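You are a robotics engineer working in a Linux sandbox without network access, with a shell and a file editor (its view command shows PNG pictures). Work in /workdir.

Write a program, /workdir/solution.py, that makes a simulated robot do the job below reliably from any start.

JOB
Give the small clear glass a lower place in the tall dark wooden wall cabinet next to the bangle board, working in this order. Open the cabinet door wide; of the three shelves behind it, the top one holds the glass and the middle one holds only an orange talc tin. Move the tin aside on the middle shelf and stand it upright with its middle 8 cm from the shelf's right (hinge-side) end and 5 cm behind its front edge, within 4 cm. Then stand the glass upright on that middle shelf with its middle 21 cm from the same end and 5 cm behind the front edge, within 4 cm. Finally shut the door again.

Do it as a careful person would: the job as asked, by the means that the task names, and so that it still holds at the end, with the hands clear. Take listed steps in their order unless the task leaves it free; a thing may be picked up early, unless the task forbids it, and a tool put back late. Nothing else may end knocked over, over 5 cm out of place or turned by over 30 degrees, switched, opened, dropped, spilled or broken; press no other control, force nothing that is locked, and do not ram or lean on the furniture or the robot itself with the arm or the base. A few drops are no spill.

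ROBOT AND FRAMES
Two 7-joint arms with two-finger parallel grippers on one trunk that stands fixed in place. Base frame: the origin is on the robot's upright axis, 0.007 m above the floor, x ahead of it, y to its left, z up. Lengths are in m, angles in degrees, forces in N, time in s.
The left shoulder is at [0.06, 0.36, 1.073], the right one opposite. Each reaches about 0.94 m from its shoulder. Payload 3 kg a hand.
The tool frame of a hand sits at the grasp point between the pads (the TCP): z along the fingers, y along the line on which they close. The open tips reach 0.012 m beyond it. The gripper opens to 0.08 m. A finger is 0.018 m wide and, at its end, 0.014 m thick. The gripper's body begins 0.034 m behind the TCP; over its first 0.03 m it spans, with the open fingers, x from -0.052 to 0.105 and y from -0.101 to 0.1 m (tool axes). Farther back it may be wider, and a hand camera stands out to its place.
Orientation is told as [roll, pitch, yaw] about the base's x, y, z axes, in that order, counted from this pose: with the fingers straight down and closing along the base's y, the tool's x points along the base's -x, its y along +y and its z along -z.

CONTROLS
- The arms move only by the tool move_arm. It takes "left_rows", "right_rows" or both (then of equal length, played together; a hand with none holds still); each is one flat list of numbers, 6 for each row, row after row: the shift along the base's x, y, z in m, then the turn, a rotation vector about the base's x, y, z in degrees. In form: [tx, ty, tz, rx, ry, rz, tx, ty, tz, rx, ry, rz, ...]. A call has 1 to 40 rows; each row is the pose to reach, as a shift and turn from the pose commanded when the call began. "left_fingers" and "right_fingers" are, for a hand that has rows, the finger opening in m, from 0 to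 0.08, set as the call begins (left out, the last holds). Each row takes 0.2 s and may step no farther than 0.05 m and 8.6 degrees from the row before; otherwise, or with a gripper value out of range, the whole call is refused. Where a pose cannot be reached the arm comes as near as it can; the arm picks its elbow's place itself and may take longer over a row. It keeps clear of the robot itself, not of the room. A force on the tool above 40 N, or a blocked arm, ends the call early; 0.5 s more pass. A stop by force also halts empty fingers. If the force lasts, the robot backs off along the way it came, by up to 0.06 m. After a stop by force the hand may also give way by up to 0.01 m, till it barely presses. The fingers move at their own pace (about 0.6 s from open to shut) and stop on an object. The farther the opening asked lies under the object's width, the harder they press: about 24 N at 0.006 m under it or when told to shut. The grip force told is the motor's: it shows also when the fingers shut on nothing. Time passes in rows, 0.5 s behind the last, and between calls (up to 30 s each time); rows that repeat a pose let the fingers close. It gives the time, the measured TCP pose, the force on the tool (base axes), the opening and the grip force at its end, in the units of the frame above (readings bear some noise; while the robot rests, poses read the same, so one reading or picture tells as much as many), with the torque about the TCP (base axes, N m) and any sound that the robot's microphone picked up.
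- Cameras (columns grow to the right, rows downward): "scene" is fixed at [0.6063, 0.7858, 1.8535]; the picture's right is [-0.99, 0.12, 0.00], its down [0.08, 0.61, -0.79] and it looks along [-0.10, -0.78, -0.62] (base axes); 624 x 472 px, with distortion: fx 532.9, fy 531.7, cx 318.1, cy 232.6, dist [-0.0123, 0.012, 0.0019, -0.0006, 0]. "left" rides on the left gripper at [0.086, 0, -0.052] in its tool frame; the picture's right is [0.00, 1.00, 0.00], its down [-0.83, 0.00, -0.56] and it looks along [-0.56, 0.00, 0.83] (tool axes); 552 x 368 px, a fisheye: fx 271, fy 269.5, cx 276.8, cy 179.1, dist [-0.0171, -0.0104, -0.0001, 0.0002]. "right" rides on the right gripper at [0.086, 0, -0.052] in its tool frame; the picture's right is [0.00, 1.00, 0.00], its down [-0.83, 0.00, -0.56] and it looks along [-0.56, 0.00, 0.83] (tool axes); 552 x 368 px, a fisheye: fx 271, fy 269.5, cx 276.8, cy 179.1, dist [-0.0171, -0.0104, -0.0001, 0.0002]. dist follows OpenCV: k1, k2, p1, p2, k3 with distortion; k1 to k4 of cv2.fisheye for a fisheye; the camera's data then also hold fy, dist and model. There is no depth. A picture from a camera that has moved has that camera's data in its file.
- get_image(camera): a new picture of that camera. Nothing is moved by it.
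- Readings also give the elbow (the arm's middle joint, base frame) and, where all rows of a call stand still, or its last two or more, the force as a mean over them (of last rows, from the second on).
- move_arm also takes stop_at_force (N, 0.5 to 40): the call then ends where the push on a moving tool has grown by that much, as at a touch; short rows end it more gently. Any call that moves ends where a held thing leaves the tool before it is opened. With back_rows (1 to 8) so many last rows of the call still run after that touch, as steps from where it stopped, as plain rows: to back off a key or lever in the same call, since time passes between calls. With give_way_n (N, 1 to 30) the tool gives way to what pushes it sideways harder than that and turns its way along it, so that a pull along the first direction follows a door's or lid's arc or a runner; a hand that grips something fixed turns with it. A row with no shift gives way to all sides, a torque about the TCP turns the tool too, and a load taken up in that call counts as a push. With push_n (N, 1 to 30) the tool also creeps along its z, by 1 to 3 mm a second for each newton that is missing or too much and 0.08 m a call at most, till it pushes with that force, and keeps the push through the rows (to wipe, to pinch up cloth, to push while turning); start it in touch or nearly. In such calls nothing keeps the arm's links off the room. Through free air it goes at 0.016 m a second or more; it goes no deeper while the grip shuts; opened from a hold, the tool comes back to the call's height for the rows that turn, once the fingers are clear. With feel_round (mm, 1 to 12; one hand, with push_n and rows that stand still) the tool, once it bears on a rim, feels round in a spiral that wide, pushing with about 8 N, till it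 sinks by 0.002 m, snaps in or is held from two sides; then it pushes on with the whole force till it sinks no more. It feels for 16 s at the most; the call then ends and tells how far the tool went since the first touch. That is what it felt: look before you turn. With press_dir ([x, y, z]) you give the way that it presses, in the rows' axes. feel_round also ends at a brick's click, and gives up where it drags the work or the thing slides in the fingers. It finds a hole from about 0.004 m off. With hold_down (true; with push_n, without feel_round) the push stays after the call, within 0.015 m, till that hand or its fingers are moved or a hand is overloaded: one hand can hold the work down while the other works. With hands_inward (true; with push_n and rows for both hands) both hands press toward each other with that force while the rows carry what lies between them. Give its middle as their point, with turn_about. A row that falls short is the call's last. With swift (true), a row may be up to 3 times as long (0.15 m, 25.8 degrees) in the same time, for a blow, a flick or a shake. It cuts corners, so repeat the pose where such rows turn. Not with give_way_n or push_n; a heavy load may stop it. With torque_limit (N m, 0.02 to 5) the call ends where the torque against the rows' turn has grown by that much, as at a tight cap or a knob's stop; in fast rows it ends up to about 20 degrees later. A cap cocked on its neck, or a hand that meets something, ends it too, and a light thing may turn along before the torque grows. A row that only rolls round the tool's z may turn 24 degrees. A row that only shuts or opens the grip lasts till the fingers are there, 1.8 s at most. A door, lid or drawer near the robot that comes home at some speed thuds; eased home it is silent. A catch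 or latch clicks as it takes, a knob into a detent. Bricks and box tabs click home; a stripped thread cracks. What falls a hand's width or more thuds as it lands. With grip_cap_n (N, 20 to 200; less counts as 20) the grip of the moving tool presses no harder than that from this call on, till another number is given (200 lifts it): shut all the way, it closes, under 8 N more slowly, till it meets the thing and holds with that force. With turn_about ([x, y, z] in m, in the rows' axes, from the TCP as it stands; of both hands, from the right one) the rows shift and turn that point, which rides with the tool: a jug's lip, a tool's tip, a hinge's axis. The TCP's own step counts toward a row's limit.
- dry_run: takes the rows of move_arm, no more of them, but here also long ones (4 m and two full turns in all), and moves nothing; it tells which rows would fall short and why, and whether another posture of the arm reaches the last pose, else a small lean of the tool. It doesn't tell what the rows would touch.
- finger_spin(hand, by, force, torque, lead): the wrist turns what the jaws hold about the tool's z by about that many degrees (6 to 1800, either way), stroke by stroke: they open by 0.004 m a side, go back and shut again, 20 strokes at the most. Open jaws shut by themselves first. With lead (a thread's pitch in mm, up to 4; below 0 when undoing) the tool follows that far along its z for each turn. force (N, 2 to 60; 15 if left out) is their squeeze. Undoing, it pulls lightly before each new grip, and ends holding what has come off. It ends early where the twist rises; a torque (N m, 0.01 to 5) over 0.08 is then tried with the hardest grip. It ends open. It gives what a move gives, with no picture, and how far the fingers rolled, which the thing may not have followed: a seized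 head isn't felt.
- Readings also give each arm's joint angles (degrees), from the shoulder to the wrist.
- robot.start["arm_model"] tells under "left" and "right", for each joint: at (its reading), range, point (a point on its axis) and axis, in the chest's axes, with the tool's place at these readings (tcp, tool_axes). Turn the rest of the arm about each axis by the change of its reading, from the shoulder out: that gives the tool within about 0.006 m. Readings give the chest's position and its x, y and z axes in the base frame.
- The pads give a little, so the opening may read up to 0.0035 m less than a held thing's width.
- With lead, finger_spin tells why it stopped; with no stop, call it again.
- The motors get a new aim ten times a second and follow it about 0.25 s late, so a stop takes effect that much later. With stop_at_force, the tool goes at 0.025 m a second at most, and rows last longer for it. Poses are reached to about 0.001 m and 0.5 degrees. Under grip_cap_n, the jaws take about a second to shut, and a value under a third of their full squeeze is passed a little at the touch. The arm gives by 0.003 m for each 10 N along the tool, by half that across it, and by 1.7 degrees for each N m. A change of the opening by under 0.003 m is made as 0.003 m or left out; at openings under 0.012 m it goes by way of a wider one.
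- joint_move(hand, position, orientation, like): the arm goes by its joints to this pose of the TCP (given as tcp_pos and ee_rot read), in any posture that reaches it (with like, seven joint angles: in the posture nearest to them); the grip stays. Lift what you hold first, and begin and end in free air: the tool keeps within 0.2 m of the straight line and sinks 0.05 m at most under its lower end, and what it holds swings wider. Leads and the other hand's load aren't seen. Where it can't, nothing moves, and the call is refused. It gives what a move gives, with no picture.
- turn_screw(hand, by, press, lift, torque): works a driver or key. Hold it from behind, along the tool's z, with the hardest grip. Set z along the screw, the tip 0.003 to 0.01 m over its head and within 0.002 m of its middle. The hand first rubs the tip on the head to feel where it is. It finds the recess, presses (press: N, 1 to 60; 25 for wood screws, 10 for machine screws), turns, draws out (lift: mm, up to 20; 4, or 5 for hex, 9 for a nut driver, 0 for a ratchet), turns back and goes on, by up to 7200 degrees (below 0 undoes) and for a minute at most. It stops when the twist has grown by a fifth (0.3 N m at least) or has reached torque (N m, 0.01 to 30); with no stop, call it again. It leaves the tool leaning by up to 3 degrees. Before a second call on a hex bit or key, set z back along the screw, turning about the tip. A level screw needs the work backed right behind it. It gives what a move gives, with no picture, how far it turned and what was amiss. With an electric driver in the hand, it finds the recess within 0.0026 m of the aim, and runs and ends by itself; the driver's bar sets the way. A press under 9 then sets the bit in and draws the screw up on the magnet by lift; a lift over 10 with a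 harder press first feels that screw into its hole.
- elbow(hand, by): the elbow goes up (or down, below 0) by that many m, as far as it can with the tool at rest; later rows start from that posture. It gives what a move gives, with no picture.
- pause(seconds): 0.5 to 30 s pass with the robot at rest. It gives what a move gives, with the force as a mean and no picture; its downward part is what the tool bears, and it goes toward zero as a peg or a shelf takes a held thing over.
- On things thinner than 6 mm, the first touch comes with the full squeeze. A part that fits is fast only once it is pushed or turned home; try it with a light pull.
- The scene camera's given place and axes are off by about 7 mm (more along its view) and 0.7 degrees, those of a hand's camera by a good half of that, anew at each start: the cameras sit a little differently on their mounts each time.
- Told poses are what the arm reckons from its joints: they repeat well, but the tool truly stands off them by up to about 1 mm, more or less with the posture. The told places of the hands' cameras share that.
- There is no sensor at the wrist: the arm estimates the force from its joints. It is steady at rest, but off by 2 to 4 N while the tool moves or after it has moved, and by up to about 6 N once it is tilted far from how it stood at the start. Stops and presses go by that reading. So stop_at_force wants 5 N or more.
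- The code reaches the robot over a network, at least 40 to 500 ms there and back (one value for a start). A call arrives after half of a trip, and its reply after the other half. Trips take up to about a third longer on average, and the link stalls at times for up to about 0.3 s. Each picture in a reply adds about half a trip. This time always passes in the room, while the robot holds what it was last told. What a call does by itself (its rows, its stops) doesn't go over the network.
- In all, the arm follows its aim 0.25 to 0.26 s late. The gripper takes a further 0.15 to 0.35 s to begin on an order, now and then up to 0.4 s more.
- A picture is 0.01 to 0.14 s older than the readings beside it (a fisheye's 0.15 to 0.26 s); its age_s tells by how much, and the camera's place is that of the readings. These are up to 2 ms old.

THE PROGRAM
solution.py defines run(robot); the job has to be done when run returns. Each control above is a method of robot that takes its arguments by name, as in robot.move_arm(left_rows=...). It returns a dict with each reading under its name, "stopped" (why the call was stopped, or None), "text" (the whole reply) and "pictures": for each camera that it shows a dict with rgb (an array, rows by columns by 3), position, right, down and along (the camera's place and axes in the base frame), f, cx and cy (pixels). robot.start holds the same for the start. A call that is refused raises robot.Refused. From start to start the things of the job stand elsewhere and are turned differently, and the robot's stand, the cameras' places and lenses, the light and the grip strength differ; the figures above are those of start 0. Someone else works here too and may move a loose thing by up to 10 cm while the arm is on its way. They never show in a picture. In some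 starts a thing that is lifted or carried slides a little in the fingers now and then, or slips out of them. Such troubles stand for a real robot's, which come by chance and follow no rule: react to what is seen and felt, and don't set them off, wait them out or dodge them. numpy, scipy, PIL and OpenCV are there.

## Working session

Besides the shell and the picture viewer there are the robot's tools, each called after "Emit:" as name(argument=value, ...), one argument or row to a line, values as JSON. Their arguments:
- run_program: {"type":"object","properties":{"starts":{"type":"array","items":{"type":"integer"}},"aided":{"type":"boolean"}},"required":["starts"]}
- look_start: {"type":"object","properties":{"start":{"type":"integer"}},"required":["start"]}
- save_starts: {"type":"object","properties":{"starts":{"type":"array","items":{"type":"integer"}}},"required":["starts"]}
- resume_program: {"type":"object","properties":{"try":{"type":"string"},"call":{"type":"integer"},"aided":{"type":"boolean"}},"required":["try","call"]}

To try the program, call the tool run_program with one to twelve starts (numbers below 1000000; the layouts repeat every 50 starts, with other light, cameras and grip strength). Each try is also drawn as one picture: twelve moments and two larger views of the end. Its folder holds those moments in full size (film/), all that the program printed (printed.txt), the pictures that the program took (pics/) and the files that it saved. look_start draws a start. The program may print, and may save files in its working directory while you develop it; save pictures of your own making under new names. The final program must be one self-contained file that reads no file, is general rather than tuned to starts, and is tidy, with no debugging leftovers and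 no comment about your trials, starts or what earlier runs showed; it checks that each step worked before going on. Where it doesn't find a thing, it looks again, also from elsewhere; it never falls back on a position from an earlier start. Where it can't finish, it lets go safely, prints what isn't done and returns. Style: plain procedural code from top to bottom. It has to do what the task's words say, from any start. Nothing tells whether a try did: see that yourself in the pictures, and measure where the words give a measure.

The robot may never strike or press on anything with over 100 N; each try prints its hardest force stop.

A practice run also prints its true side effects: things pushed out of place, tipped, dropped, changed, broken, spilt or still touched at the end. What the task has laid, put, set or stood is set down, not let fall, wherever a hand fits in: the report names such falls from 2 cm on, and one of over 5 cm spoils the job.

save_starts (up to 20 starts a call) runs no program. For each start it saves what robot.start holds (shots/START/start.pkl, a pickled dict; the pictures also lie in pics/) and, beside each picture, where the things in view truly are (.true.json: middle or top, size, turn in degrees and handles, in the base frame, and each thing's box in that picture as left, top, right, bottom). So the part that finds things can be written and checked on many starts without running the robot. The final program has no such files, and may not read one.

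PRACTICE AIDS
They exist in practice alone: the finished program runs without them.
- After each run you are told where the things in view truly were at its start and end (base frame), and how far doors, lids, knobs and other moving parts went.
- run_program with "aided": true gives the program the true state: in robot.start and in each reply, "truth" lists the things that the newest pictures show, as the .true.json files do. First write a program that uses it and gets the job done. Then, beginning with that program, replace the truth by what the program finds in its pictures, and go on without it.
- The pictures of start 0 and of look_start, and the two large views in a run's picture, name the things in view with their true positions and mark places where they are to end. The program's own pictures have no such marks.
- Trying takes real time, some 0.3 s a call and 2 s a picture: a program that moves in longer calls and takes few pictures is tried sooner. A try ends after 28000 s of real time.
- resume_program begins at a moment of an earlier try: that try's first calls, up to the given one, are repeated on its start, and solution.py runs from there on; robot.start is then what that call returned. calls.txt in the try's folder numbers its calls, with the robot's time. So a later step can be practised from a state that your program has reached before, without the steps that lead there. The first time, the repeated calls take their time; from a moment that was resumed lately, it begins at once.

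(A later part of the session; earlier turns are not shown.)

```bash
cd /workdir && ls && cat build.sh && cat src/a_head.py && cat src/b_geom.py
```

```text
K6.pkl
__pycache__
build.sh
c_plan_hook.py
c_plan_winding.py
cal.py
e1.py
ev.py
ex1.py
ex2.py
ex3.py
ex4.py
ex5.py
harness.py
head.py
jm.py
jm2.py
kin.py
kinpart.py
lib.py
map1.py
map2.py
map2s.py
map3.py
off1.py
off10.py
off2.py
off3.py
off4.py
off5.py
off6.py
off7.py
off8.py
off9.py
pics
runs
shots
solution.py
src
src_v1
src_v2
start0
summ.py
t1.py
tb.sh
v1.py
cd /workdir
if [ "$1" = final ]; then cat src/[a-f]_*.py | grep -v '# DEV' > solution.py; else cat src/[a-f]_*.py src/z_dev.py > solution.py; fi
python -c "import ast;ast.parse(open('solution.py').read())"; wc -l solution.py
"""Moves the small glass from the top shelf of the wall cabinet to its middle shelf.

The cabinet, its door, the tin and the glass are found with the hand cameras. Each motion is
played through on a model of the arms and the furniture before it is made.
Lengths are in m, angles in degrees, forces in N.
"""
import itertools

import cv2
import numpy as np
from scipy.optimize import least_squares
from scipy.spatial.transform import Rotation

# The furniture's build in the cabinet's frame: its origin lies on the floor under the hinge,
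# x points into the cabinet and y along the shut door, away from the hinge.
FRONT_X, DOOR_WIDTH = 0.004, 0.439
AJAR, WIDE_OPEN = 30.0, 95.0            # till the door is measured, the arms reckon with it ajar
HANDLE, HANDLE_WIDTH = np.array([-0.031, 0.389, 1.105]), 0.012
SHELF_FRONT_X, SHELF_END_Y = 0.032, 0.01
MIDDLE_SHELF_Z, TOP_SHELF_Z = 0.95, 1.32

# The things on the shelves. "outline" gives height and radius at the lower and the upper end of
# the part that stands out from the dark wood, "tone" the mix of red, green and blue in which it does.
TIN = {"name": "tin", "radius": 0.0215, "height": 0.125, "shelf": MIDDLE_SHELF_Z,
       "outline": ((0.001, 0.0215), (0.123, 0.0203)), "tone": (1, 0, 0),
       "goal": np.array([SHELF_FRONT_X + 0.05, SHELF_END_Y + 0.08, MIDDLE_SHELF_Z])}
GLASS = {"name": "glass", "radius": 0.028, "height": 0.06, "shelf": TOP_SHELF_Z,
         "outline": ((0.003, 0.0245), (0.06, 0.028)), "tone": (0, 0, 1),
         "goal": np.array([SHELF_FRONT_X + 0.05, SHELF_END_Y + 0.21, MIDDLE_SHELF_Z])}
CANS = [{"name": name, "radius": 0.024, "height": 0.17,
         "outline": ((0.123, 0.022), (0.169, 0.022)), "tone": (1, -1, 0)} for name in ("first can", "second can")]
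RIM_RADIUS = 0.026                      # to the middle of the glass's wall
HANDY_Y = 0.14                          # where the gripper fits between the door and the cans

# Places of the left hand's camera, with its roll. Opposite rolls show how it sits on its mount.
FRONT_VIEWS = [((-0.35, 0.05, 1.55), 0), ((-0.35, 0.47, 1.58), 0), ((-0.3, 0.7, 1.58), 0),
               ((-0.35, 0.7, 1.45), 180), ((-0.42, 0.47, 1.45), 180), ((-0.42, 0.05, 1.45), 180)]
SHELF_VIEWS = [((-0.3, 0.35, 1.4), 180), ((-0.3, 0.2, 1.45), 0), ((-0.28, 0.3, 1.25), 0)]

# The robot.
OTHER = {"left": "right", "right": "left"}
FINGERS_DOWN = np.diag([-1.0, 1.0, -1.0])
PLATE_FRONT_X = 0.165
PAD_AHEAD = 0.003                       # from the TCP to the middle of the pads
FULL_OPENING, HANDLE_OPENING = 0.08, 0.036
FINGERTIP = np.array([-0.009, 0.0, 0.012])      # its lower corner, in the tool frame
HANDLE_STAND_OFF, THING_STAND_OFF, LIFT = 0.05, 0.11, 0.018
UPRIGHT = np.array([0.0, 0.0, 0.0, 0.0, 0.0, 180.0, 0.0])
PARKED = np.array([-10.0, -42.0, -25.0, 75.0, 0.0, 100.0, 0.0])
LEAN = 45.0                             # of the upper arm; with a lower elbow joint_move may stray
HOP = np.array([20, 10, 20, 20, 25, 25, 30])    # the most that each joint turns in one joint_move
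UP = np.array([0.0, 0.0, 1.0])

# Balls that cover the upright right arm: (link, x, y, z, radius), counted from the shoulder.
# The left arm is its mirror image.
LINK_BALLS = [
    (0, 0, 0, -0.26, 0.085), (0, 0, 0, -0.17, 0.062), (0, 0, -0.03, -0.09, 0.065),
    (0, 0, -0.072, 0, 0.06), (1, 0, 0, 0, 0.062), (1, 0, 0.072, 0, 0.06),
    (1, 0, 0.04, 0.075, 0.062), (1, 0, 0, 0.14, 0.06), (2, 0, 0, 0.22, 0.06),
    (2, 0.04, 0.035, 0.275, 0.06), (2, 0.083, 0.058, 0.316, 0.056),
    (3, 0.083, 0, 0.316, 0.056), (3, 0.083, -0.058, 0.316, 0.056),
    (3, 0.04, -0.035, 0.36, 0.06), (3, 0, 0, 0.42, 0.06), (4, 0, 0.005, 0.48, 0.058),
    (4, 0, 0.05, 0.53, 0.048), (4, 0, 0.08, 0.58, 0.037), (4, 0, 0.09, 0.635, 0.038),
    (4, 0, 0.08, 0.7, 0.055), (5, 0, 0.01, 0.7, 0.054), (5, 0.088, 0, 0.735, 0.05),
    (5, 0.088, 0, 0.68, 0.05), (6, 0.088, 0, 0.62, 0.048),
    (6, 0.064, -0.064, 0.617, 0.03), (6, 0.112, -0.064, 0.617, 0.03)]
# Balls that cover the gripper's body and its camera: (x, y, z, radius) in the tool frame.
BODY_BALLS = (
    [(0, y, z, 0.031) for y in np.linspace(-0.069, 0.069, 7) for z in (-0.065, -0.095)]
    + [(x, y, z, 0.012) for x in (-0.014, 0.014) for y in (-0.0885, 0.0885) for z in (-0.046, -0.1)]
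    + [(-0.043, -0.008, -0.054, 0.012), (-0.043, 0.008, -0.054, 0.012), (-0.034, 0, -0.08, 0.021),
       (0.092, 0, -0.066, 0.029), (0.055, 0, -0.085, 0.018)])
ARM_BALL_COUNT = len(LINK_BALLS) + len(BODY_BALLS)
# The gap that each ball should keep, the fingers' four included, and each joint from its limits.
# The slack of a posture is its smallest gap in these units.
WANTED_GAPS = np.repeat([0.025, 0.008, 0.004], [len(LINK_BALLS), len(BODY_BALLS), 4])
WANTED_PLAY = np.array([7, 7, 7, 3, 7, 7, 7])
FAILED = -2.0


class Unfinished(Exception):
    """The job can't be carried on."""


# ---------------------------------------------------------------- geometry

def turn_about(axis, angle):
    """Rotation matrices about a unit axis, for one angle or an array of them."""
    skew = np.cross(np.eye(3), axis)
    angle = np.radians(angle)[..., None, None]
    return np.eye(3) + np.sin(angle) * skew + (1 - np.cos(angle)) * (skew @ skew)


def points(x, y, z):
    return np.stack(np.broadcast_arrays(x, y, z), axis=-1).astype(float)


def tool_axes(yaw, pitch, roll=0.0):
    """Axes of a tool that heads for yaw and dips by pitch; at roll 0 its camera is on top."""
    level = np.array([[0.0, 0.0, 1.0], [0.0, -1.0, 0.0], [1.0, 0.0, 0.0]])
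    return turn_about(UP, yaw) @ turn_about([0, 1, 0], pitch) @ level @ turn_about(UP, roll)


def to_base(cabinet, places):
    """From the cabinet's frame to the base frame; cabinet is [x, y, z, yaw]."""
    return places @ turn_about(UP, cabinet[3]).T + cabinet[:3]


def to_cabinet(cabinet, places):
    return (places - cabinet[:3]) @ turn_about(UP, cabinet[3])


# ---------------------------------------------------------------- model of the arms

def link_frames(arm, postures):
    """Turn and shift of each link, for an array of postures."""
    turn, shift, turns, shifts = np.eye(3), np.zeros(3), [], []
    for joint, (point, axis) in enumerate(zip(arm["point"], arm["axis"])):
        pivot = shift + turn @ point
        turn = turn @ turn_about(axis, postures[:, joint] - arm["at"][joint])
        shift = pivot - turn @ point
        turns.append(turn)
        shifts.append(shift)
    return np.stack(turns, axis=1), np.stack(shifts, axis=1)


def forward(arm, postures):
    """The TCP, the tool's axes, and the joints' points and axes, for an array of postures."""
    turns, shifts = link_frames(arm, postures)
    return (turns[:, 6] @ arm["tcp"] + shifts[:, 6], turns[:, 6] @ arm["tool_axes"].T,
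            np.einsum("njab,jb->nja", turns, arm["point"]) + shifts,
            np.einsum("njab,jb->nja", turns, arm["axis"]))


def arm_model(start, hand):
    """The arm as it stands upright in the base frame, with the balls that cover it."""
    arm = {key: np.array(value, float) for key, value in start["arm_model"][hand].items()}
    arm["axis"] /= np.linalg.norm(arm["axis"], axis=1, keepdims=True)
    tcp, axes, point, axis = (part[0] for part in forward(arm, UPRIGHT[None]))
    tcp, point = tcp + start["chest position"], point + start["chest position"]
    links, body = np.array(LINK_BALLS), np.array(BODY_BALLS)
    if hand == "left":
        links[:, 2] *= -1
    link = np.r_[links[:, 0].astype(int), [6] * len(body)]
    arm.update(at=UPRIGHT, tcp=tcp, tool_axes=axes.T, point=point, axis=axis, link=link,
               centre=np.vstack([point[0] + links[:, 1:4], tcp + body[:, :3] @ axes.T]),
               radius=np.r_[links[:, 4], body[:, 3]])
    return arm


def inverse(arm, postures, places, axes, rounds):
    """Steps the postures to the poses by least joint motion, as the robot's own control does."""
    for _ in range(rounds):
        tcp, now, point, axis = forward(arm, postures)
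        twist = 0.5 * np.cross(now, axes, axis=-2).sum(axis=-1)
        error = np.hstack([places - tcp, 0.3 * twist])
        jacobian = np.concatenate([np.cross(axis, tcp[:, None] - point), 0.3 * axis], axis=2)
        normal = jacobian.transpose(0, 2, 1) @ jacobian + 1e-4 * np.eye(6)
        step = np.degrees(jacobian @ np.linalg.solve(normal, error[..., None]))[..., 0]
        step /= np.maximum(1, np.abs(step).max(axis=1, keepdims=True) / 30)
        postures = np.clip(postures + step, *arm["range"].T)
    tcp, now, _, _ = forward(arm, postures)
    miss = np.linalg.norm(places - tcp, axis=1) + 0.2 * np.linalg.norm(axes - now, axis=(1, 2))
    return postures, miss < 0.003


def balls(arm, postures, opening):
    """Centres and radii of the balls that cover the arm; those of the fingers come last."""
    fingers = np.array([[0, side * (opening / 2 + out), z]
                        for side in (-1, 1) for out, z in ((0.006, 0.003), (0.014, -0.019))])
    centre = np.vstack([arm["centre"], arm["tcp"] + fingers @ arm["tool_axes"]])
    link = np.r_[arm["link"], [6] * 4]
    turns, shifts = link_frames(arm, postures)
    return (np.einsum("nkab,kb->nka", turns[:, link], centre) + shifts[:, link],
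            np.r_[arm["radius"], 0.011, 0.013, 0.011, 0.013])


# ---------------------------------------------------------------- model of the room

# Boxes as (x from, x to, y from, y to, z from, z to).
STAND_BOXES = [                                     # in the base frame
    (-0.22, PLATE_FRONT_X, -0.52, 0.52, 0, 0.75),   # plate
    (-0.21, -0.15, -0.03, 0.03, 0, 1.55),           # mast
    (-0.23, -0.05, -0.09, 0.09, 1.48, 1.63),        # head
    (-2, 2, 0.6, 2, 0, 1.0), (-2, 2, -2, -0.6, 0, 1.0),
    (-2, 2, 0.95, 2, 0, 3), (-2, 2, -2, -0.95, 0, 3), (-2, -0.42, -2, 2, 0, 3), (-2, 2, -2, 2, 2.0, 3)]
FURNITURE_BOXES = [                                 # in the cabinet's frame
    (0.003, 0.24, -0.018, 0.001, 0.55, 2.1),        # side panel at the hinge
    (0.003, 0.24, 0.439, 2.0, 0.55, 2.1),           # other side panel and the next cabinet
    (-0.055, 0.01, 0.48, 2.0, 0.55, 1.7),           # cards on their hooks
    (0.222, 1.0, -2.0, 2.0, 0, 3),                  # back and wall
    (SHELF_FRONT_X, 0.24, 0, 0.44, 0.55, MIDDLE_SHELF_Z),
    (SHELF_FRONT_X - 0.004, 0.24, 0, 0.44, TOP_SHELF_Z - 0.022, TOP_SHELF_Z),
    (0.003, 0.24, -0.8, 0.44, 1.655, 2.1),          # roof and the open shelves
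    (-0.22, 0.24, -1.2, -0.05, 0, 0.92),            # counter
    (0.03, 0.24, -1.2, -0.02, 0, 1.7)]              # bangle board and what stands before it
DOOR_BOX = (FRONT_X, 0.021, 0, DOOR_WIDTH, 0.56, 1.67)
HANDLE_BOX = (-0.037, FRONT_X, 0.383, 0.395, 1.0, 1.142)


def box_gap(places, box):
    outside = [np.maximum(np.maximum(box[2 * k] - places[..., k], places[..., k] - box[2 * k + 1]), 0)
               for k in range(3)]
    return np.sqrt(outside[0] ** 2 + outside[1] ** 2 + outside[2] ** 2)


def cylinder_gap(places, foot, radius, height):
    x, y, z = np.moveaxis(places - foot, -1, 0)
    return np.hypot(np.maximum(np.hypot(x, y) - radius, 0), np.maximum(np.maximum(-z, z - height), 0))


def slack(job, hand, postures, opening, door=None):
    """How well each posture keeps off its limits, the robot and the room: 1 is enough, 0 a touch.

    door gives the door's angle for each posture while the hand is at its handle.
    """
    arm, cabinet = job["arms"][hand], job["cabinet"]
    centres, radii = balls(arm, postures, opening)
    gap = np.min([box_gap(centres, box) for box in STAND_BOXES], axis=0)
    others, sizes = balls(job["arms"][OTHER[hand]], posture_of(job, OTHER[hand])[None], FULL_OPENING)
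    for centre, size in zip(others[0], sizes):
        if size > 0.02:
            gap = np.minimum(gap, np.sqrt(((centres - centre) ** 2) @ np.ones(3)) - size - 0.015)
    near, far = arm["link"] <= 2, np.flatnonzero(arm["link"] >= 5)
    for index in np.flatnonzero(near):
        apart = np.sqrt(((centres[:, far] - centres[:, [index]]) ** 2) @ np.ones(3))
        gap[:, far] = np.minimum(gap[:, far], apart - radii[index] - 0.01)
    if cabinet is not None:
        inside = to_cabinet(cabinet, centres)
        on_door = inside @ turn_about(UP, job["door"] if door is None else door)
        to_handle = box_gap(on_door, HANDLE_BOX)
        if door is not None:
            to_handle[:, ARM_BALL_COUNT:] = 1
        gap = np.min([gap, to_handle, box_gap(on_door, DOOR_BOX)]
                     + [box_gap(inside, box) for box in FURNITURE_BOXES]
                     + [cylinder_gap(inside, *shape) for shape in job["standing"].values()], axis=0)
    room = ((gap - radii) / WANTED_GAPS)[:, 2:].min(axis=1)
    low, high = arm["range"].T
    return np.minimum(room, (np.minimum(postures - low, high - postures) / WANTED_PLAY).min(axis=1))


def play(job, hand, postures, opening, places, axes, doors=None):
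    """The slack at each pose of several paths of the tool, begun in those postures.

    Once a path is out of reach or deep in an obstacle, the rest of it gets FAILED.
    """
    postures, rooms = postures.copy(), np.full(places.shape[:2], FAILED)
    live = np.arange(len(postures))
    for row in range(places.shape[1]):
        moved, reached = inverse(job["arms"][hand], postures[live], places[live, row], axes[live, row], 2)
        calm = (20 - np.abs(moved - postures[live]).max(axis=1)) / 6
        room = np.minimum(calm, slack(job, hand, moved, opening, None if doors is None else doors[live, row]))
        postures[live], going = moved, reached & (room > FAILED)
        live = live[going]
        rooms[live, row] = room[going]
        if not len(live):
            break
    return rooms


def is_free(job, hand, path):
    """Whether the tool can follow the path from the posture that the arm has now."""
    opening = job["readings"][hand + "_grip_width"]
    print("replay", play(job, hand, posture_of(job, hand)[None], opening, *(part[None] for part in path)).min())  # DEV
    return play(job, hand, posture_of(job, hand)[None], opening, *(part[None] for part in path)).min() > 0


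def search(job, hand, opening, ranges, lay_out, count=700, generations=7):
    """Breeds the choices within ranges, and a first posture, toward the path with most merit.

    lay_out(choices) gives the paths as play takes them, and a bonus for each.
    The result is the best choice, with its posture, slack and merit.
    """
    arm, now, random = job["arms"][hand], posture_of(job, hand), job["random"]
    low, high = np.array(list(ranges.values()), float).T
    values = random.uniform(low, high, (3 * count, len(low)))
    seeds = random.uniform([-90, -70, -100, 60, -150, 0, -170], [120, 60, 100, 150, 150, 120, 90], (3 * count, 7))
    seeds[:count // 2] = now
    for generation in range(generations):
        path, bonus = lay_out(dict(zip(ranges, values.T[..., None])))
        postures, _ = inverse(arm, seeds, path[0][:, 0], path[1][:, 0], 10 if generation else 25)
        rooms = play(job, hand, postures, opening, *path)
        least = rooms.min(axis=1)
        merit = (np.minimum(least, 2) + 12 * np.minimum(least, 0.9) + 6 * np.minimum(rooms, 1.3).mean(axis=1)
                 + np.ravel(bonus) - np.abs(postures - now).max(axis=1) / 300
                 - np.maximum(np.abs(postures[:, 1]) - LEAN, 0) / 20)
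        order = np.argsort(-merit)[:count // 12]
        best = dict(zip(ranges, values[order[0]]), hand=hand, posture=postures[order[0]],
                    slack=least[order[0]], merit=merit[order[0]])
        parents, is_child = np.resize(order, count), np.arange(count)[:, None] >= len(order)
        spread = is_child * random.uniform(0.2, 1, (count, 1)) * 0.88 ** generation
        values = np.clip(values[parents] + spread * random.normal(0, (high - low) / 5, (count, len(low))), low, high)
        seeds = postures[parents] + spread * random.normal(0, 25, (count, 7))
    return best


def joint_way(job, hand, goal):
    """Postures that lead through free air to the goal, from two random trees grown to meet."""
    now, opening, random = posture_of(job, hand), job["readings"][hand + "_grip_width"], job["random"]
    ends = np.array([now, goal])
    end_slack = np.minimum(slack(job, hand, ends, opening), 1.5)

    def farthest(a, b):
        line = np.linspace(a, b, int(np.abs(b - a).max() / 1.5) + 2)
        from_ends = np.abs(line[:, None] - ends).max(axis=2)
        wanted = np.minimum((end_slack - 0.3 + from_ends / 40).min(axis=1), 1.3)
        blocked = np.flatnonzero(slack(job, hand, line, opening) < wanted)
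        return line[max(blocked[0] - 3, 0)] if len(blocked) else b

    trees, target = [[[now]], [[goal]]], goal
    for _ in range(6000):
        for tree in trees:
            branch = tree[np.linalg.norm([b[-1] for b in tree] - target, axis=1).argmin()]
            tip = farthest(branch[-1], target)
            tree.append(branch + [tip])
            met, target = tip is target, tip
        if met:
            break
        trees.reverse()
        target = now + random.uniform(size=7) * (goal - now) + random.normal(0, random.uniform(10, 50), 7)
        target[1] = np.clip(target[1], min(-LEAN, *ends[:, 1]), max(LEAN, *ends[:, 1]))
    else:
        raise Unfinished(f"the {hand} arm finds no free way")
    there, back = (tree[-1] for tree in (trees if trees[0][0][0] is now else trees[::-1]))
    way, index, short = there + back[-2::-1], 0, []
    while index < len(way) - 1:
        index = max(k for k in range(index + 1, len(way)) if k == index + 1 or farthest(way[index], way[k]) is way[k])
        short.append(way[index])
    return short


def posture_of(job, hand):
    return np.array(job["readings"][hand + "_joint angles"], float)
```

```bash
cd /workdir && cat src/c_plan.py
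```

```text
# ---------------------------------------------------------------- plans

def plan_rest(job, hand):
    """The parked posture, turned about the shoulder as far as the furniture asks."""
    turns = np.arange(-60, 61, 10)
    postures = PARKED + turns[:, None] * np.eye(7)[0]
    return postures[np.argmax(np.minimum(slack(job, hand, postures, FULL_OPENING), 2) - np.abs(turns) / 100)]


def alone(job, hand):
    """The job as it will be with the other arm parked."""
    return dict(job, readings={**job["readings"], OTHER[hand] + "_joint angles": plan_rest(job, OTHER[hand])})


def plan_view(job, hand, eye, target, roll, leeway):
    """A posture in which the hand's camera looks from about eye at target (cabinet's frame)."""
    def lay_out(choice):
        shift = points(choice["x"], choice["y"], choice["z"])
        camera = to_base(job["cabinet"], eye + leeway * shift)
        x, y, z = np.moveaxis(to_base(job["cabinet"], np.array(target)) - camera, -1, 0)
        axes = tool_axes(np.degrees(np.arctan2(y, x)), -np.degrees(np.arctan2(z, np.hypot(x, y))),
                         roll + 300 * leeway * choice["roll"]) @ turn_about([0, 1, 0], 34.0)
        off_centre = (shift ** 2).sum(axis=2) + choice["roll"] ** 2
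        return (camera - axes @ [0.086, 0, -0.052], axes), -0.3 * off_centre

    return search(job, hand, FULL_OPENING, dict.fromkeys(("x", "y", "z", "roll"), (-1, 1)), lay_out, 200, 4)


def handle_poses(cabinet, grip, angles, stand_off=0.0):
    """Poses of a tool that holds the handle's bar, or stands off it, at those angles of the door."""
    share = np.clip((angles - grip["from"]) / (grip["to"] - grip["from"]), 0, 1)
    skew = (1 - share) ** 2 * grip["skew0"] + 2 * share * (1 - share) * grip["skew1"] + share ** 2 * grip["skew2"]
    axes = tool_axes(cabinet[3] + angles + skew, grip["pitch"], 180 * np.round(grip["flip"]))
    bar = to_base(cabinet, turn_about(UP, angles) @ HANDLE)
    return bar - (PAD_AHEAD + np.reshape(stand_off, (-1, 1))) * axes[..., 2], axes


def swing_path(cabinet, grip):
    """The path to the handle, round with the door and off it again, with the door's angles."""
    doors = grip["from"] + (grip["to"] - grip["from"]) * np.r_[[0] * 4, np.linspace(0, 1, 33), [1] * 4]
    stand_off = np.r_[np.linspace(HANDLE_STAND_OFF, 0, 5), [0] * 31, np.linspace(0, HANDLE_STAND_OFF, 5)]
    return (*handle_poses(cabinet, grip, doors, stand_off), doors)


def plan_swing(job, target):
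    """A hand and a grip on the handle that take the door to the target, or else far toward it."""
    now, plans = job["door"], []

    def lay_out(grip):
        return swing_path(job["cabinet"], grip), 8 * (grip["to"] - now) / (target - now)

    for least, hand in itertools.product((1, 0.1), ("right", "left")):
        ranges = {"from": (now, now), "to": sorted((now + least * (target - now), target)), "flip": (0, 1),
                  "pitch": (-10, 68), "skew0": (-50, 30), "skew1": (-60, 40), "skew2": (-50, 30)}
        plans.append(search(alone(job, hand), hand, HANDLE_OPENING, ranges, lay_out))
        print("swing", plans[-1])  # DEV
        if least == 1 and plans[-1]["slack"] > 0.9:
            return plans[-1]
    return max(plans, key=lambda plan: plan["merit"])


def hold_height(thing, pitch):
    """How high above its foot the pads take a thing, so that its top stays off the gripper's body."""
    dip = np.radians(np.maximum(pitch, 1))
    return thing["height"] - np.minimum((0.032 - thing["radius"] * np.cos(dip)) / np.sin(dip), 0.38 * thing["height"])


def hold_pose(cabinet, thing, pitch, foot, heading):
    """Pose of a tool whose pads lie on a thing that stands at foot (cabinet's frame)."""
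    axes = tool_axes(cabinet[3] + heading, pitch)
    return to_base(cabinet, foot + points(0, 0, hold_height(thing, pitch))) - PAD_AHEAD * axes[..., 2], axes


def carry_stations(thing, foot, way):
    """The stations of a carry: each a place of the thing's foot and a heading of the tool."""
    goal, lift = thing["goal"], LIFT * UP
    stations = {"before": (foot - THING_STAND_OFF * turn_about(UP, way["take"] + way["slant"])[..., 0], way["take"]),
                "at": (foot, way["take"]), "lifted": (foot + lift, way["take"])}
    if foot[2] > goal[2] + 0.1:
        stations["out"] = (points(way["out x"], foot[1] + way["out y"], foot[2] + LIFT), way["out"])
        stations["down"] = (points(way["out x"], way["down y"], goal[2] + 2 * LIFT), way["down"])
    stations.update(over=(goal + lift, way["put"]), put=(goal, way["put"]),
                    away=(goal + lift - THING_STAND_OFF * turn_about(UP, way["put"])[..., 0], way["put"]))
    return stations


def between(stations, steps):
    """Places and headings from station to station, in so many steps each."""
    feet, headings = [], []
    for ((foot0, heading0), (foot1, heading1)), count in zip(itertools.pairwise(stations.values()), steps):
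        share = np.linspace(0, 1, count + 1)[bool(feet):]
        headings.append(heading0 + share * (heading1 - heading0))
        feet.append(np.broadcast_to(foot0 + share[:, None] * (foot1 - foot0), headings[-1].shape + (3,)))
    return np.concatenate(feet, axis=-2), np.concatenate(headings, axis=-1)


def carry_path(cabinet, thing, foot, way):
    stations, steps = carry_stations(thing, foot, way), {"lifted": 1, "down": 12, "over": 7, "put": 1}
    return hold_pose(cabinet, thing, way["pitch"], *between(stations, [steps.get(name, 6) for name in stations][1:]))


def plan_carry(job, thing, foot):
    """How the left hand takes the thing from foot to its goal."""
    ranges = {"pitch": (8, 42), "take": (-60, 35), "slant": (-16, 5), "put": (-50, 10), "out": (-45, 20), "down": (-55, 10),
              "out x": (-0.08, -0.035), "out y": (-0.01, 0.04), "down y": (0.17, 0.27)}

    def lay_out(way):
        return carry_path(job["cabinet"], thing, foot, way), -way["pitch"] / 60 - np.abs(way["slant"]) / 60

    return search(job, "left", FULL_OPENING, ranges, lay_out)


def pinch_pose(cabinet, way, foot, heading):
    """Pose of a tool whose fingertips pinch the glass: across it at side 0, its left wall at side 1."""
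    axes = tool_axes(cabinet[3] + heading, way["pitch"])
    under_rim = np.where(way["side"], 0.02 * np.tan(np.radians(np.minimum(way["pitch"], 30))), 0.025)
    on_glass = points(way["ahead"], way["side"] * RIM_RADIUS, GLASS["height"] - under_rim)
    return to_base(cabinet, foot + (turn_about(UP, heading) @ on_glass[..., None])[..., 0]) - axes @ FINGERTIP, axes


def draw_stations(foot, way):
    """The stations by which the glass is drawn to the front. The closing fingers sweep it aside first."""
    take, end, lift = turn_about(UP, way["take"]), way["take"] + way["turn"], LIFT * UP
    at, put = foot + way["sweep"][..., None] * take[..., 1], points(way["x"], way["y"], foot[2])
    front = at - ((at[..., 0] - way["x"]) / take[..., 0, 0])[..., None] * take[..., 0]
    return {"before": (front + lift - 0.09 * take[..., 0], way["take"]), "above": (at + lift, way["take"]),
            "at": (at, way["take"]), "front": (front, way["take"] + way["early"] * way["turn"]), "put": (put, end),
            "over": (put + lift, end), "away": (put + lift - 0.09 * turn_about(UP, way["away"])[..., 0], way["away"])}


def draw_path(cabinet, foot, way):
    return pinch_pose(cabinet, way, *between(draw_stations(foot, way), (9, 1, 4, 6, 1, 5)))


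def plan_draw(job, hand, foot):
    """How a hand draws the glass toward HANDY_Y at the front, pinching it across or else by its wall."""
    ranges = {"take": (-40, 20), "turn": (-10, 40), "early": (0, 1), "x": (0.058, 0.07), "y": (0.07, 0.17), "away": (-30, 0)}
    across = {"side": (0, 0), "pitch": (3, 35), "ahead": (-0.01, 0.009), "sweep": (-0.008, 0.008)}
    wall = {"side": (1, 1), "pitch": (16, 45), "ahead": (0.004, 0.009), "sweep": (0, 0.034)}

    def lay_out(way):
        firmness = 150 * way["ahead"] - 50 * np.abs(way["sweep"]) - way["side"] * np.maximum(30 - way["pitch"], 0) / 6
        return draw_path(job["cabinet"], foot, way), firmness - 60 * np.abs(way["y"] - HANDY_Y)

    plans = [search(alone(job, hand), hand, FULL_OPENING, ranges | pinch, lay_out, generations=10) for pinch in (across, wall)]
    return max(plans, key=lambda plan: plan["merit"])


def widest_angle(cabinet, wanted):
    """How far the door opens toward the wanted angle before its edge comes to the robot's plate."""
    angles = np.arange(0, wanted + 0.1, 0.5)
    edge = to_base(cabinet, turn_about(UP, angles) @ [FRONT_X, DOOR_WIDTH, 0])
    return angles[np.logical_and.accumulate(edge[:, 0] > PLATE_FRONT_X + 0.003)].max()
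```

```bash
cd /workdir && cat src/e_move.py && cat src/f_job.py && cat src/z_dev.py
```

```text
# ---------------------------------------------------------------- moving

def pose_of(job, hand):
    turn = Rotation.from_euler("xyz", job["readings"][hand + "_ee_rot"], degrees=True).as_matrix()
    return np.array(job["readings"][hand + "_tcp_pos"]), turn @ FINGERS_DOWN


def follow(job, hand, places, axes, fingers=None, **options):
    """Leads the tool through the poses; gives why it was stopped, or None."""
    if fingers is not None:
        options[hand + "_fingers"] = fingers
    for first in range(0, len(places), 40):
        part, (place, turn) = slice(first, first + 40), job["aims"][hand]
        rows = np.hstack([places[part] - place, Rotation.from_matrix(axes[part] @ turn.T).as_rotvec(degrees=True)])
        reply = job["robot"].move_arm(**{hand + "_rows": rows.ravel().tolist()}, **options)
        job["readings"].update(reply)
        if reply["stopped"] or "out of reach" in reply["text"]:
            job["aims"][hand] = pose_of(job, hand)
            return reply["stopped"] or "out of reach"
        job["aims"][hand] = places[part][-1], axes[part][-1]
    return None


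def eased(count):
    """Shares of a way for rows that start and end softly; none is longer than 1 / count."""
    return 0.5 - 0.5 * np.cos(np.linspace(0, np.pi, int(count * np.pi / 2) + 2)[1:])


def move_to(job, hand, place, axes, step=0.025, **options):
    """Moves the tool in a straight line; gives why it was stopped, or None."""
    start, turn = job["aims"][hand]
    twist = Rotation.from_matrix(axes @ turn.T).as_rotvec()
    share = eased(max(np.linalg.norm(place - start), 0.25 * np.linalg.norm(twist)) / step)[:, None]
    return follow(job, hand, start + share * (place - start),
                  Rotation.from_rotvec(share * twist).as_matrix() @ turn, **options)


def set_fingers(job, hand, opening, **options):
    """Sets the fingers with the tool at rest; gives the opening that they reach."""
    place, axes = job["aims"][hand]
    follow(job, hand, np.array([place] * 4), np.array([axes] * 4), fingers=opening, **options)
    return job["readings"][hand + "_grip_width"]


def holds(job, hand, width):
    """Whether the fingers press on something of that width."""
    readings = job["readings"]
    return abs(readings[hand + "_grip_width"] - width) < 0.007 and readings[hand + "_grip_force"] > 8


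def hop(job, hand, posture):
    """One joint move; gives whether the arm came to about that posture."""
    place, axes, _, _ = (part[0] for part in forward(job["arms"][hand], posture[None]))
    angles = Rotation.from_matrix(axes @ FINGERS_DOWN).as_euler("xyz", degrees=True)
    try:
        reply = job["robot"].joint_move(hand=hand, position=place.tolist(), orientation=angles.tolist(),
                                        like=posture.tolist())
    except job["robot"].Refused:
        return False
    job["readings"].update(reply)
    job["aims"][hand] = pose_of(job, hand) if reply["stopped"] else (place, axes)
    if reply["stopped"]:
        raise Unfinished(f"the {hand} arm was stopped on its way: {reply['stopped']}")
    if np.abs(posture_of(job, hand) - posture).max() > 12: print("!landed", hand, posture.round(), posture_of(job, hand))  # DEV
    return np.abs(posture_of(job, hand) - posture).max() < 15


def travel(job, hand, goal):
    """Takes the arm through free air to a posture, in hops so short that it keeps to the way found.

    Gives whether it got there.
    """
    for fineness in (1, 1.5, 2.5, 4):
        last, hops = posture_of(job, hand), []
        for corner in joint_way(job, hand, goal):
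            count = int(np.abs((corner - last) / HOP).max() * fineness) + 1
            hops += list(np.linspace(last, corner, count + 1)[1:])
            last = corner
        if all(hop(job, hand, posture) for posture in hops):
            return True
    return False


def park(job, hand):
    rest = plan_rest(job, hand)
    if np.abs(posture_of(job, hand) - rest).max() > 15:
        travel(job, hand, rest)


def photo(job, hand="left"):
    """A picture from the hand's camera, taken once the arm has come to rest."""
    job["readings"].update(job["robot"].pause(seconds=0.5))
    picture = job["robot"].get_image(camera=hand)["pictures"][hand]
    return dict(picture, opening=job["readings"][hand + "_grip_width"])


def look(job, eye, target, roll, leeway):
    """A picture by the left hand from as near to eye as it gets, toward target (cabinet's frame)."""
    for times in range(1, 5):
        plan = plan_view(job, "left", eye, target, roll, times * leeway)
        if plan["slack"] > 0.9 and travel(job, "left", plan["posture"]):
            break
    return photo(job)


# ---------------------------------------------------------------- the cabinet and its door

def find_cabinet(job):
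    """Draws the hands back and finds the cabinet roughly; tilts them to look again if need be."""
    for hand, side in (("left", 1), ("right", -1)):
        place, axes = job["aims"][hand]
        if place[0] > 0.35:
            move_to(job, hand, place + [-0.02, 0.03 * side, 0], axes)
            move_to(job, hand, np.array([0.3, place[1] + 0.03 * side, 1.42]), axes, step=0.04)
    for _ in range(3):
        cabinet, fit = rough_cabinet([photo(job, hand) for hand in OTHER], job["random"])
        print("!rough", dev_true(dict(job, cabinet=cabinet), "cabinet"), round(fit, 2))  # DEV
        if fit > 0.62:
            job["cabinet"] = cabinet
            return
        for hand in OTHER:
            place, axes = job["aims"][hand]
            move_to(job, hand, place + 0.03 * UP, turn_about([0, 1, 0], -15.0) @ axes)
    raise Unfinished("the cabinet isn't in sight")


def survey(job, views, target, strips):
    """Measures the cabinet's pose by its pale strips, from views given as eye and roll."""
    for shift in ((0, 0, 0), (0.04, 0.06, 0.05)):
        for eye, roll in views:
            job["views"].append((look(job, np.add(eye, shift), target, roll, 0.06), strips))
        matched = fit_cabinet(job)
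        print("!survey", [matched.count(s) for s in STRIPS], dev_true(job, "cabinet"), job["mount"] * np.repeat([1e3, 1], 3))  # DEV
        if all(matched.count(strip) >= 2 for strip in strips):
            return
    raise Unfinished("the cabinet's edges aren't found")


def measure_door(job):
    """Measures the door's angle from two views of the face that the left hand can get at."""
    turn, side = turn_about(UP, job["door"]), -1 if job["door"] < 55 else 1
    angles = np.arange(max(job["door"] - 35, -1), job["door"] + 20, 0.2)
    for eyes in (((0.26, 0.16, 1.45), (0.26, 0.32, 1.45)), ((0.2, 0.4, 1.5), (0.2, 0.26, 1.5))):
        pictures = [look(job, turn @ [side * x, y, z], turn @ [0, 0.27, 1.38], 180, 0.03) for x, y, z in eyes]
        angle = find_door(job, pictures, angles)
        if angle is not None:
            job["door"] = max(angle, 0.0)
            return
    raise Unfinished("the door isn't found")


def lead_door(job, grip):
    """Leads the held handle round the hinge, yielding to the door's true radius, and presses a door home."""
    hand, cabinet, end = grip["hand"], job["cabinet"].copy(), max(grip["to"], 2.0)
    for angle in np.linspace(job["door"], end, int(abs(end - job["door"]) / 16) + 2)[1:]:
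        step = angle - job["door"]
        stopped = follow(job, hand, *handle_poses(cabinet, grip, job["door"] + step * eased(abs(step) / 2.5)))
        place, axes = pose_of(job, hand)
        x, y, _ = to_cabinet(cabinet, place + PAD_AHEAD * axes[:, 2])
        job["door"] = np.degrees(np.arctan2(-x, y) - np.arctan2(-HANDLE[0], HANDLE[1]))
        if stopped or not holds(job, hand, HANDLE_WIDTH):
            return False
        outward = turn_about(UP, cabinet[3] + angle)[:, 1]
        cabinet[:3] += outward * (outward @ (place - job["aims"][hand][0]))
    if grip["to"] < end:
        for force, first in ((12, 1.8), (30, 0.4)):
            follow(job, hand, *handle_poses(cabinet, grip, np.arange(first, -1.6, -0.2)), stop_at_force=force)
            if "click" in job["readings"]["text"]:
                break
        job["door"] = 0.0
    return True


def swing_once(job, grip):
    """Takes the handle, swings the door as planned and lets go; gives whether the hold was kept."""
    hand = grip["hand"]
    places, axes = handle_poses(job["cabinet"], grip, np.array([job["door"]]))
    kept = not move_to(job, hand, places[0], axes[0], stop_at_force=10)
    if kept:
        set_fingers(job, hand, 0.0, grip_cap_n=200)
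        kept = holds(job, hand, HANDLE_WIDTH) and lead_door(job, grip)
        set_fingers(job, hand, HANDLE_OPENING)
    place, axes = job["aims"][hand]
    move_to(job, hand, place - HANDLE_STAND_OFF * axes[:, 2], axes)
    return kept


def swing_door(job, target):
    """Brings the door to the target angle, with a new grip where one doesn't go all the way."""
    for _ in range(8):
        grip = plan_swing(job, target)
        hand = grip["hand"]
        print("!swing", grip)  # DEV
        if grip["slack"] < 0.2:
            continue
        park(job, OTHER[hand])
        set_fingers(job, hand, HANDLE_OPENING)
        if not travel(job, hand, grip["posture"]) or not is_free(job, hand, swing_path(job["cabinet"], grip)):
            continue
        if not swing_once(job, grip) or job["door"] == 0:
            park(job, "right")
            measure_door(job)
        print("!swung", job["door"], dev_true(job, "door"))  # DEV
        if abs(job["door"] - target) < (3 if target else 1):
            return
    raise Unfinished(f"the door stays at {job['door']:.0f} degrees")


# ---------------------------------------------------------------- the things on the shelves

def note(job, thing, foot):
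    job["standing"][thing["name"]] = (foot, thing["radius"], thing["height"])


def locate(job, thing):
    """The foot of a thing, sought from several sides, first on the shelf where it stood last."""
    last = job["standing"][thing["name"]][0][2] if thing["name"] in job["standing"] else thing["shelf"]
    shelves = sorted({thing["shelf"], MIDDLE_SHELF_Z}, key=lambda shelf: abs(shelf - last))
    for y, shelf in itertools.product((0.19, 0.33, 0.12), shelves):
        picture = look(job, [-0.14, y, shelf + 0.26], [0.08, 0.19, shelf + 0.05], 0, 0.04)
        for sought in CANS + [thing] if shelf == TOP_SHELF_Z else [thing]:
            foot = find_thing(job, picture, sought, shelf)
            if foot is not None:
                note(job, sought, foot)
        if foot is not None:
            return foot
    raise Unfinished(f"the {thing['name']} isn't seen standing on a shelf")


def close_in(job, thing, foot, way):
    """Brings the open fingers round the thing, watching it; gives its foot, or None if it has moved."""
    heading = turn_about(UP, way["take"] + way["slant"])[:, 0]
    for distance in (0.075, 0.048, 0.0):
        seen = find_thing(job, photo(job), thing, foot[2])
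        if seen is None or np.linalg.norm(seen - foot) > 0.007:
            return None
        pose = hold_pose(job["cabinet"], thing, way["pitch"], seen - distance * heading, way["take"])
        if move_to(job, "left", *pose, stop_at_force=10):
            return None
    return seen


def carry(job, thing, poses):
    """Carries the held thing through the stations and lowers it; where that is stopped, takes it back.

    Gives the stations that lead the empty hand out of the cabinet.
    """
    names = [name for name in ("lifted", "out", "down", "over") if name in poses]
    for index, name in enumerate(names):
        stopped = move_to(job, "left", *poses[name], step=0.006 if name == "lifted" else 0.02)
        photo(job)  # DEV
        if not holds(job, "left", 2 * thing["radius"]):
            return
        if stopped:
            for earlier in reversed(names[:index]):
                move_to(job, "left", *poses[earlier])
            set_down(job, *poses["at"])
            return
    set_down(job, *poses["put"])


def set_down(job, place, axes):
    """Lowers the held thing till the shelf bears it; an early touch is felt for a second time."""
    for _ in range(2):
        move_to(job, "left", place - 0.006 * UP, axes, step=0.003, stop_at_force=5)
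        if pose_of(job, "left")[0][2] < place[2] + 0.003:
            return


def move_thing(job, thing, foot):
    """One try at taking the thing from foot to its goal; the hand ends empty before the shelves."""
    others = {name: shape for name, shape in job["standing"].items() if name != thing["name"]}
    without = dict(job, standing=others)
    way = plan_carry(without, thing, foot)
    print("!carry", thing["name"], foot, way)  # DEV
    if way["slack"] < 0.1:
        return
    set_fingers(job, "left", FULL_OPENING)
    if not travel(job, "left", way["posture"]) or not is_free(without, "left", carry_path(job["cabinet"], thing, foot, way)):
        return
    foot = close_in(job, thing, foot, way)
    if foot is not None:
        poses = {name: hold_pose(job["cabinet"], thing, way["pitch"], *station)
                 for name, station in carry_stations(thing, foot, way).items()}
        photo(job)  # DEV
        set_fingers(job, "left", 0.0, grip_cap_n=30)
        if holds(job, "left", 2 * thing["radius"]):
            carry(job, thing, poses)
        set_fingers(job, "left", FULL_OPENING)
        photo(job)  # DEV
        x, y, z = to_cabinet(job["cabinet"], pose_of(job, "left")[0])
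        note(job, thing, np.array([x, y, TOP_SHELF_Z if z > TOP_SHELF_Z else MIDDLE_SHELF_Z]))
    place, axes = job["aims"]["left"]
    back = np.cross(axes[:, 1], UP)
    move_to(job, "left", place + (0.06 if foot is None else THING_STAND_OFF) * back + LIFT * UP, axes)
    photo(job)  # DEV


def arrange(job, steps):
    """Moves the tin and then the glass, till a fresh look shows both upright at their goals."""
    for _ in range(5):
        for thing in (TIN, GLASS):
            foot = locate(job, thing)
            steps[f"place the {thing['name']}"] = placed = np.linalg.norm(foot - thing["goal"]) < 0.02
            if not placed:
                move_thing(job, thing, foot)
                break
        else:
            return
    raise Unfinished(f"the {thing['name']} can't be brought to its place")


def run(robot):
    job = {"robot": robot, "readings": dict(robot.start), "random": np.random.default_rng(0),
           "arms": {hand: arm_model(robot.start, hand) for hand in OTHER},
           "cabinet": None, "door": AJAR, "standing": {}, "views": [], "mount": np.zeros(6)}
    job["aims"] = {hand: pose_of(job, hand) for hand in OTHER}
    steps = dict.fromkeys(("open the door", "place the tin", "place the glass", "shut the door"), False)
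    try:
        find_cabinet(job)
        park(job, "right")
        survey(job, FRONT_VIEWS, (0, 0.25, 1.3), ("hinge side", "far side"))
        measure_door(job)
        swing_door(job, widest_angle(job["cabinet"], WIDE_OPEN))
        steps["open the door"] = True
        park(job, "right")
        survey(job, SHELF_VIEWS, (0.05, 0.25, 1.18), ("far side", "top shelf", "middle shelf"))
        arrange(job, steps)
        swing_door(job, 0.0)
        print("Done: the tin and the glass stand on the middle shelf, and the door is shut.")
    except (Unfinished, robot.Refused) as trouble:
        print(f"Not done: {', '.join(step for step, done in steps.items() if not done)} ({trouble}).")


# DEV wrapper
import pickle, time, traceback
np.set_printoptions(suppress=True, linewidth=200, precision=4, legacy="1.25")
_run, _print, _out = run, print, []
def print(*a):
    _out.append(' '.join(' '.join(f"{k}={v if isinstance(v,str) else np.round(v,3 if np.abs(v).max()<3 else 0)}" for k,v in x.items()) if isinstance(x,dict) else str(x) for x in a))
def dev_true(job, what, foot=None):
    T = getattr(job.get("robot"), "truth", None)
    if not T: return ''
    D = job["robot"].door
    if what == "door": return 'true %s' % D['now']
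    if what == "cabinet":
        D = job["robot"].door0; p = np.array(D['pivot']); h = np.array(D['handles'][0])
        return ((job["cabinet"] - np.r_[p, np.degrees(np.arctan2(-(h-p)[0], (h-p)[1])) - D['now'] - 4.6]) * [1e3, 1e3, 1e3, 1]).round(1)
    name, height = {"tin": ("talc tin", .125), "glass": ("blending glass", .06), "can": ("body spray can", .17)}[what.split()[-1]]
    e = [to_base(job["cabinet"], foot) + height / 2 * UP - t['centre'] for t in T if t['name'] == name]
    return (min(e, key=np.linalg.norm) * 1e3).round(1) if e else 'none'
class Spy:
    def __init__(s, robot):
        s.r = robot; s.start = robot.start; s.Refused = robot.Refused; s.log = [('start', {}, robot.start)]; s.truth = robot.start.get('truth'); s.door = s.door0 = ([t for t in s.truth or [] if t['name'] == 'dark cabinet door'] or [None])[0]
    def __getattr__(s, name):
        def f(**k):
            try: r = getattr(s.r, name)(**k)
            except s.r.Refused as e:
                print('!REFUSED', name, e, np.round(k.get('like', 0))); raise
            s.log.append((name, k, r)); s.truth = r.get('truth'); s.door = ([t for t in s.truth or [] if t['name'] == 'dark cabinet door'] or [s.door])[0]
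            h = k.get('hand') or ('right' if 'right_rows' in k else 'left')
            if name in ('move_arm', 'joint_move'):
                extra = [l for l in r['text'].split('\n') if not l.startswith(('left_', 'right_', 'time', 'chest', 'head', 'left joints', 'right joints'))]
                door = [t['now'] for t in r.get('truth', []) if t['name'] == 'dark cabinet door']
                print('  ', len(s.log) - 1, name[:4], h[0], r['time'], r[h+'_tcp_pos'], np.round(r[h+'_joint angles']).astype(int), 'F', r[h+'_force'], 'w', r[h+'_grip_width'], r[h+'_grip_force'], door, [e[:130] for e in extra] or '')
            if name == 'get_image': print('  ', len(s.log) - 1, 'picture', sum(n == 'get_image' for n, _, _ in s.log) - 1, [(t['name'][-5:], t['centre'], t['tilt']) for t in r.get('truth', []) if t['name'] in ('talc tin', 'blending glass')])
            return r
        return f
def run(robot):
    spy = Spy(robot); t = time.process_time()
    try: _run(spy)
    except Exception: print('!CRASH', traceback.format_exc())
    pickle.dump(spy.log, open('log.pkl', 'wb')); open('dev.txt', 'w').write('\n'.join(_out) + '\n')
    _print('\n'.join(l for l in _out if l.startswith(('!CRASH', '!!', 'Not done', 'Done'))))
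```

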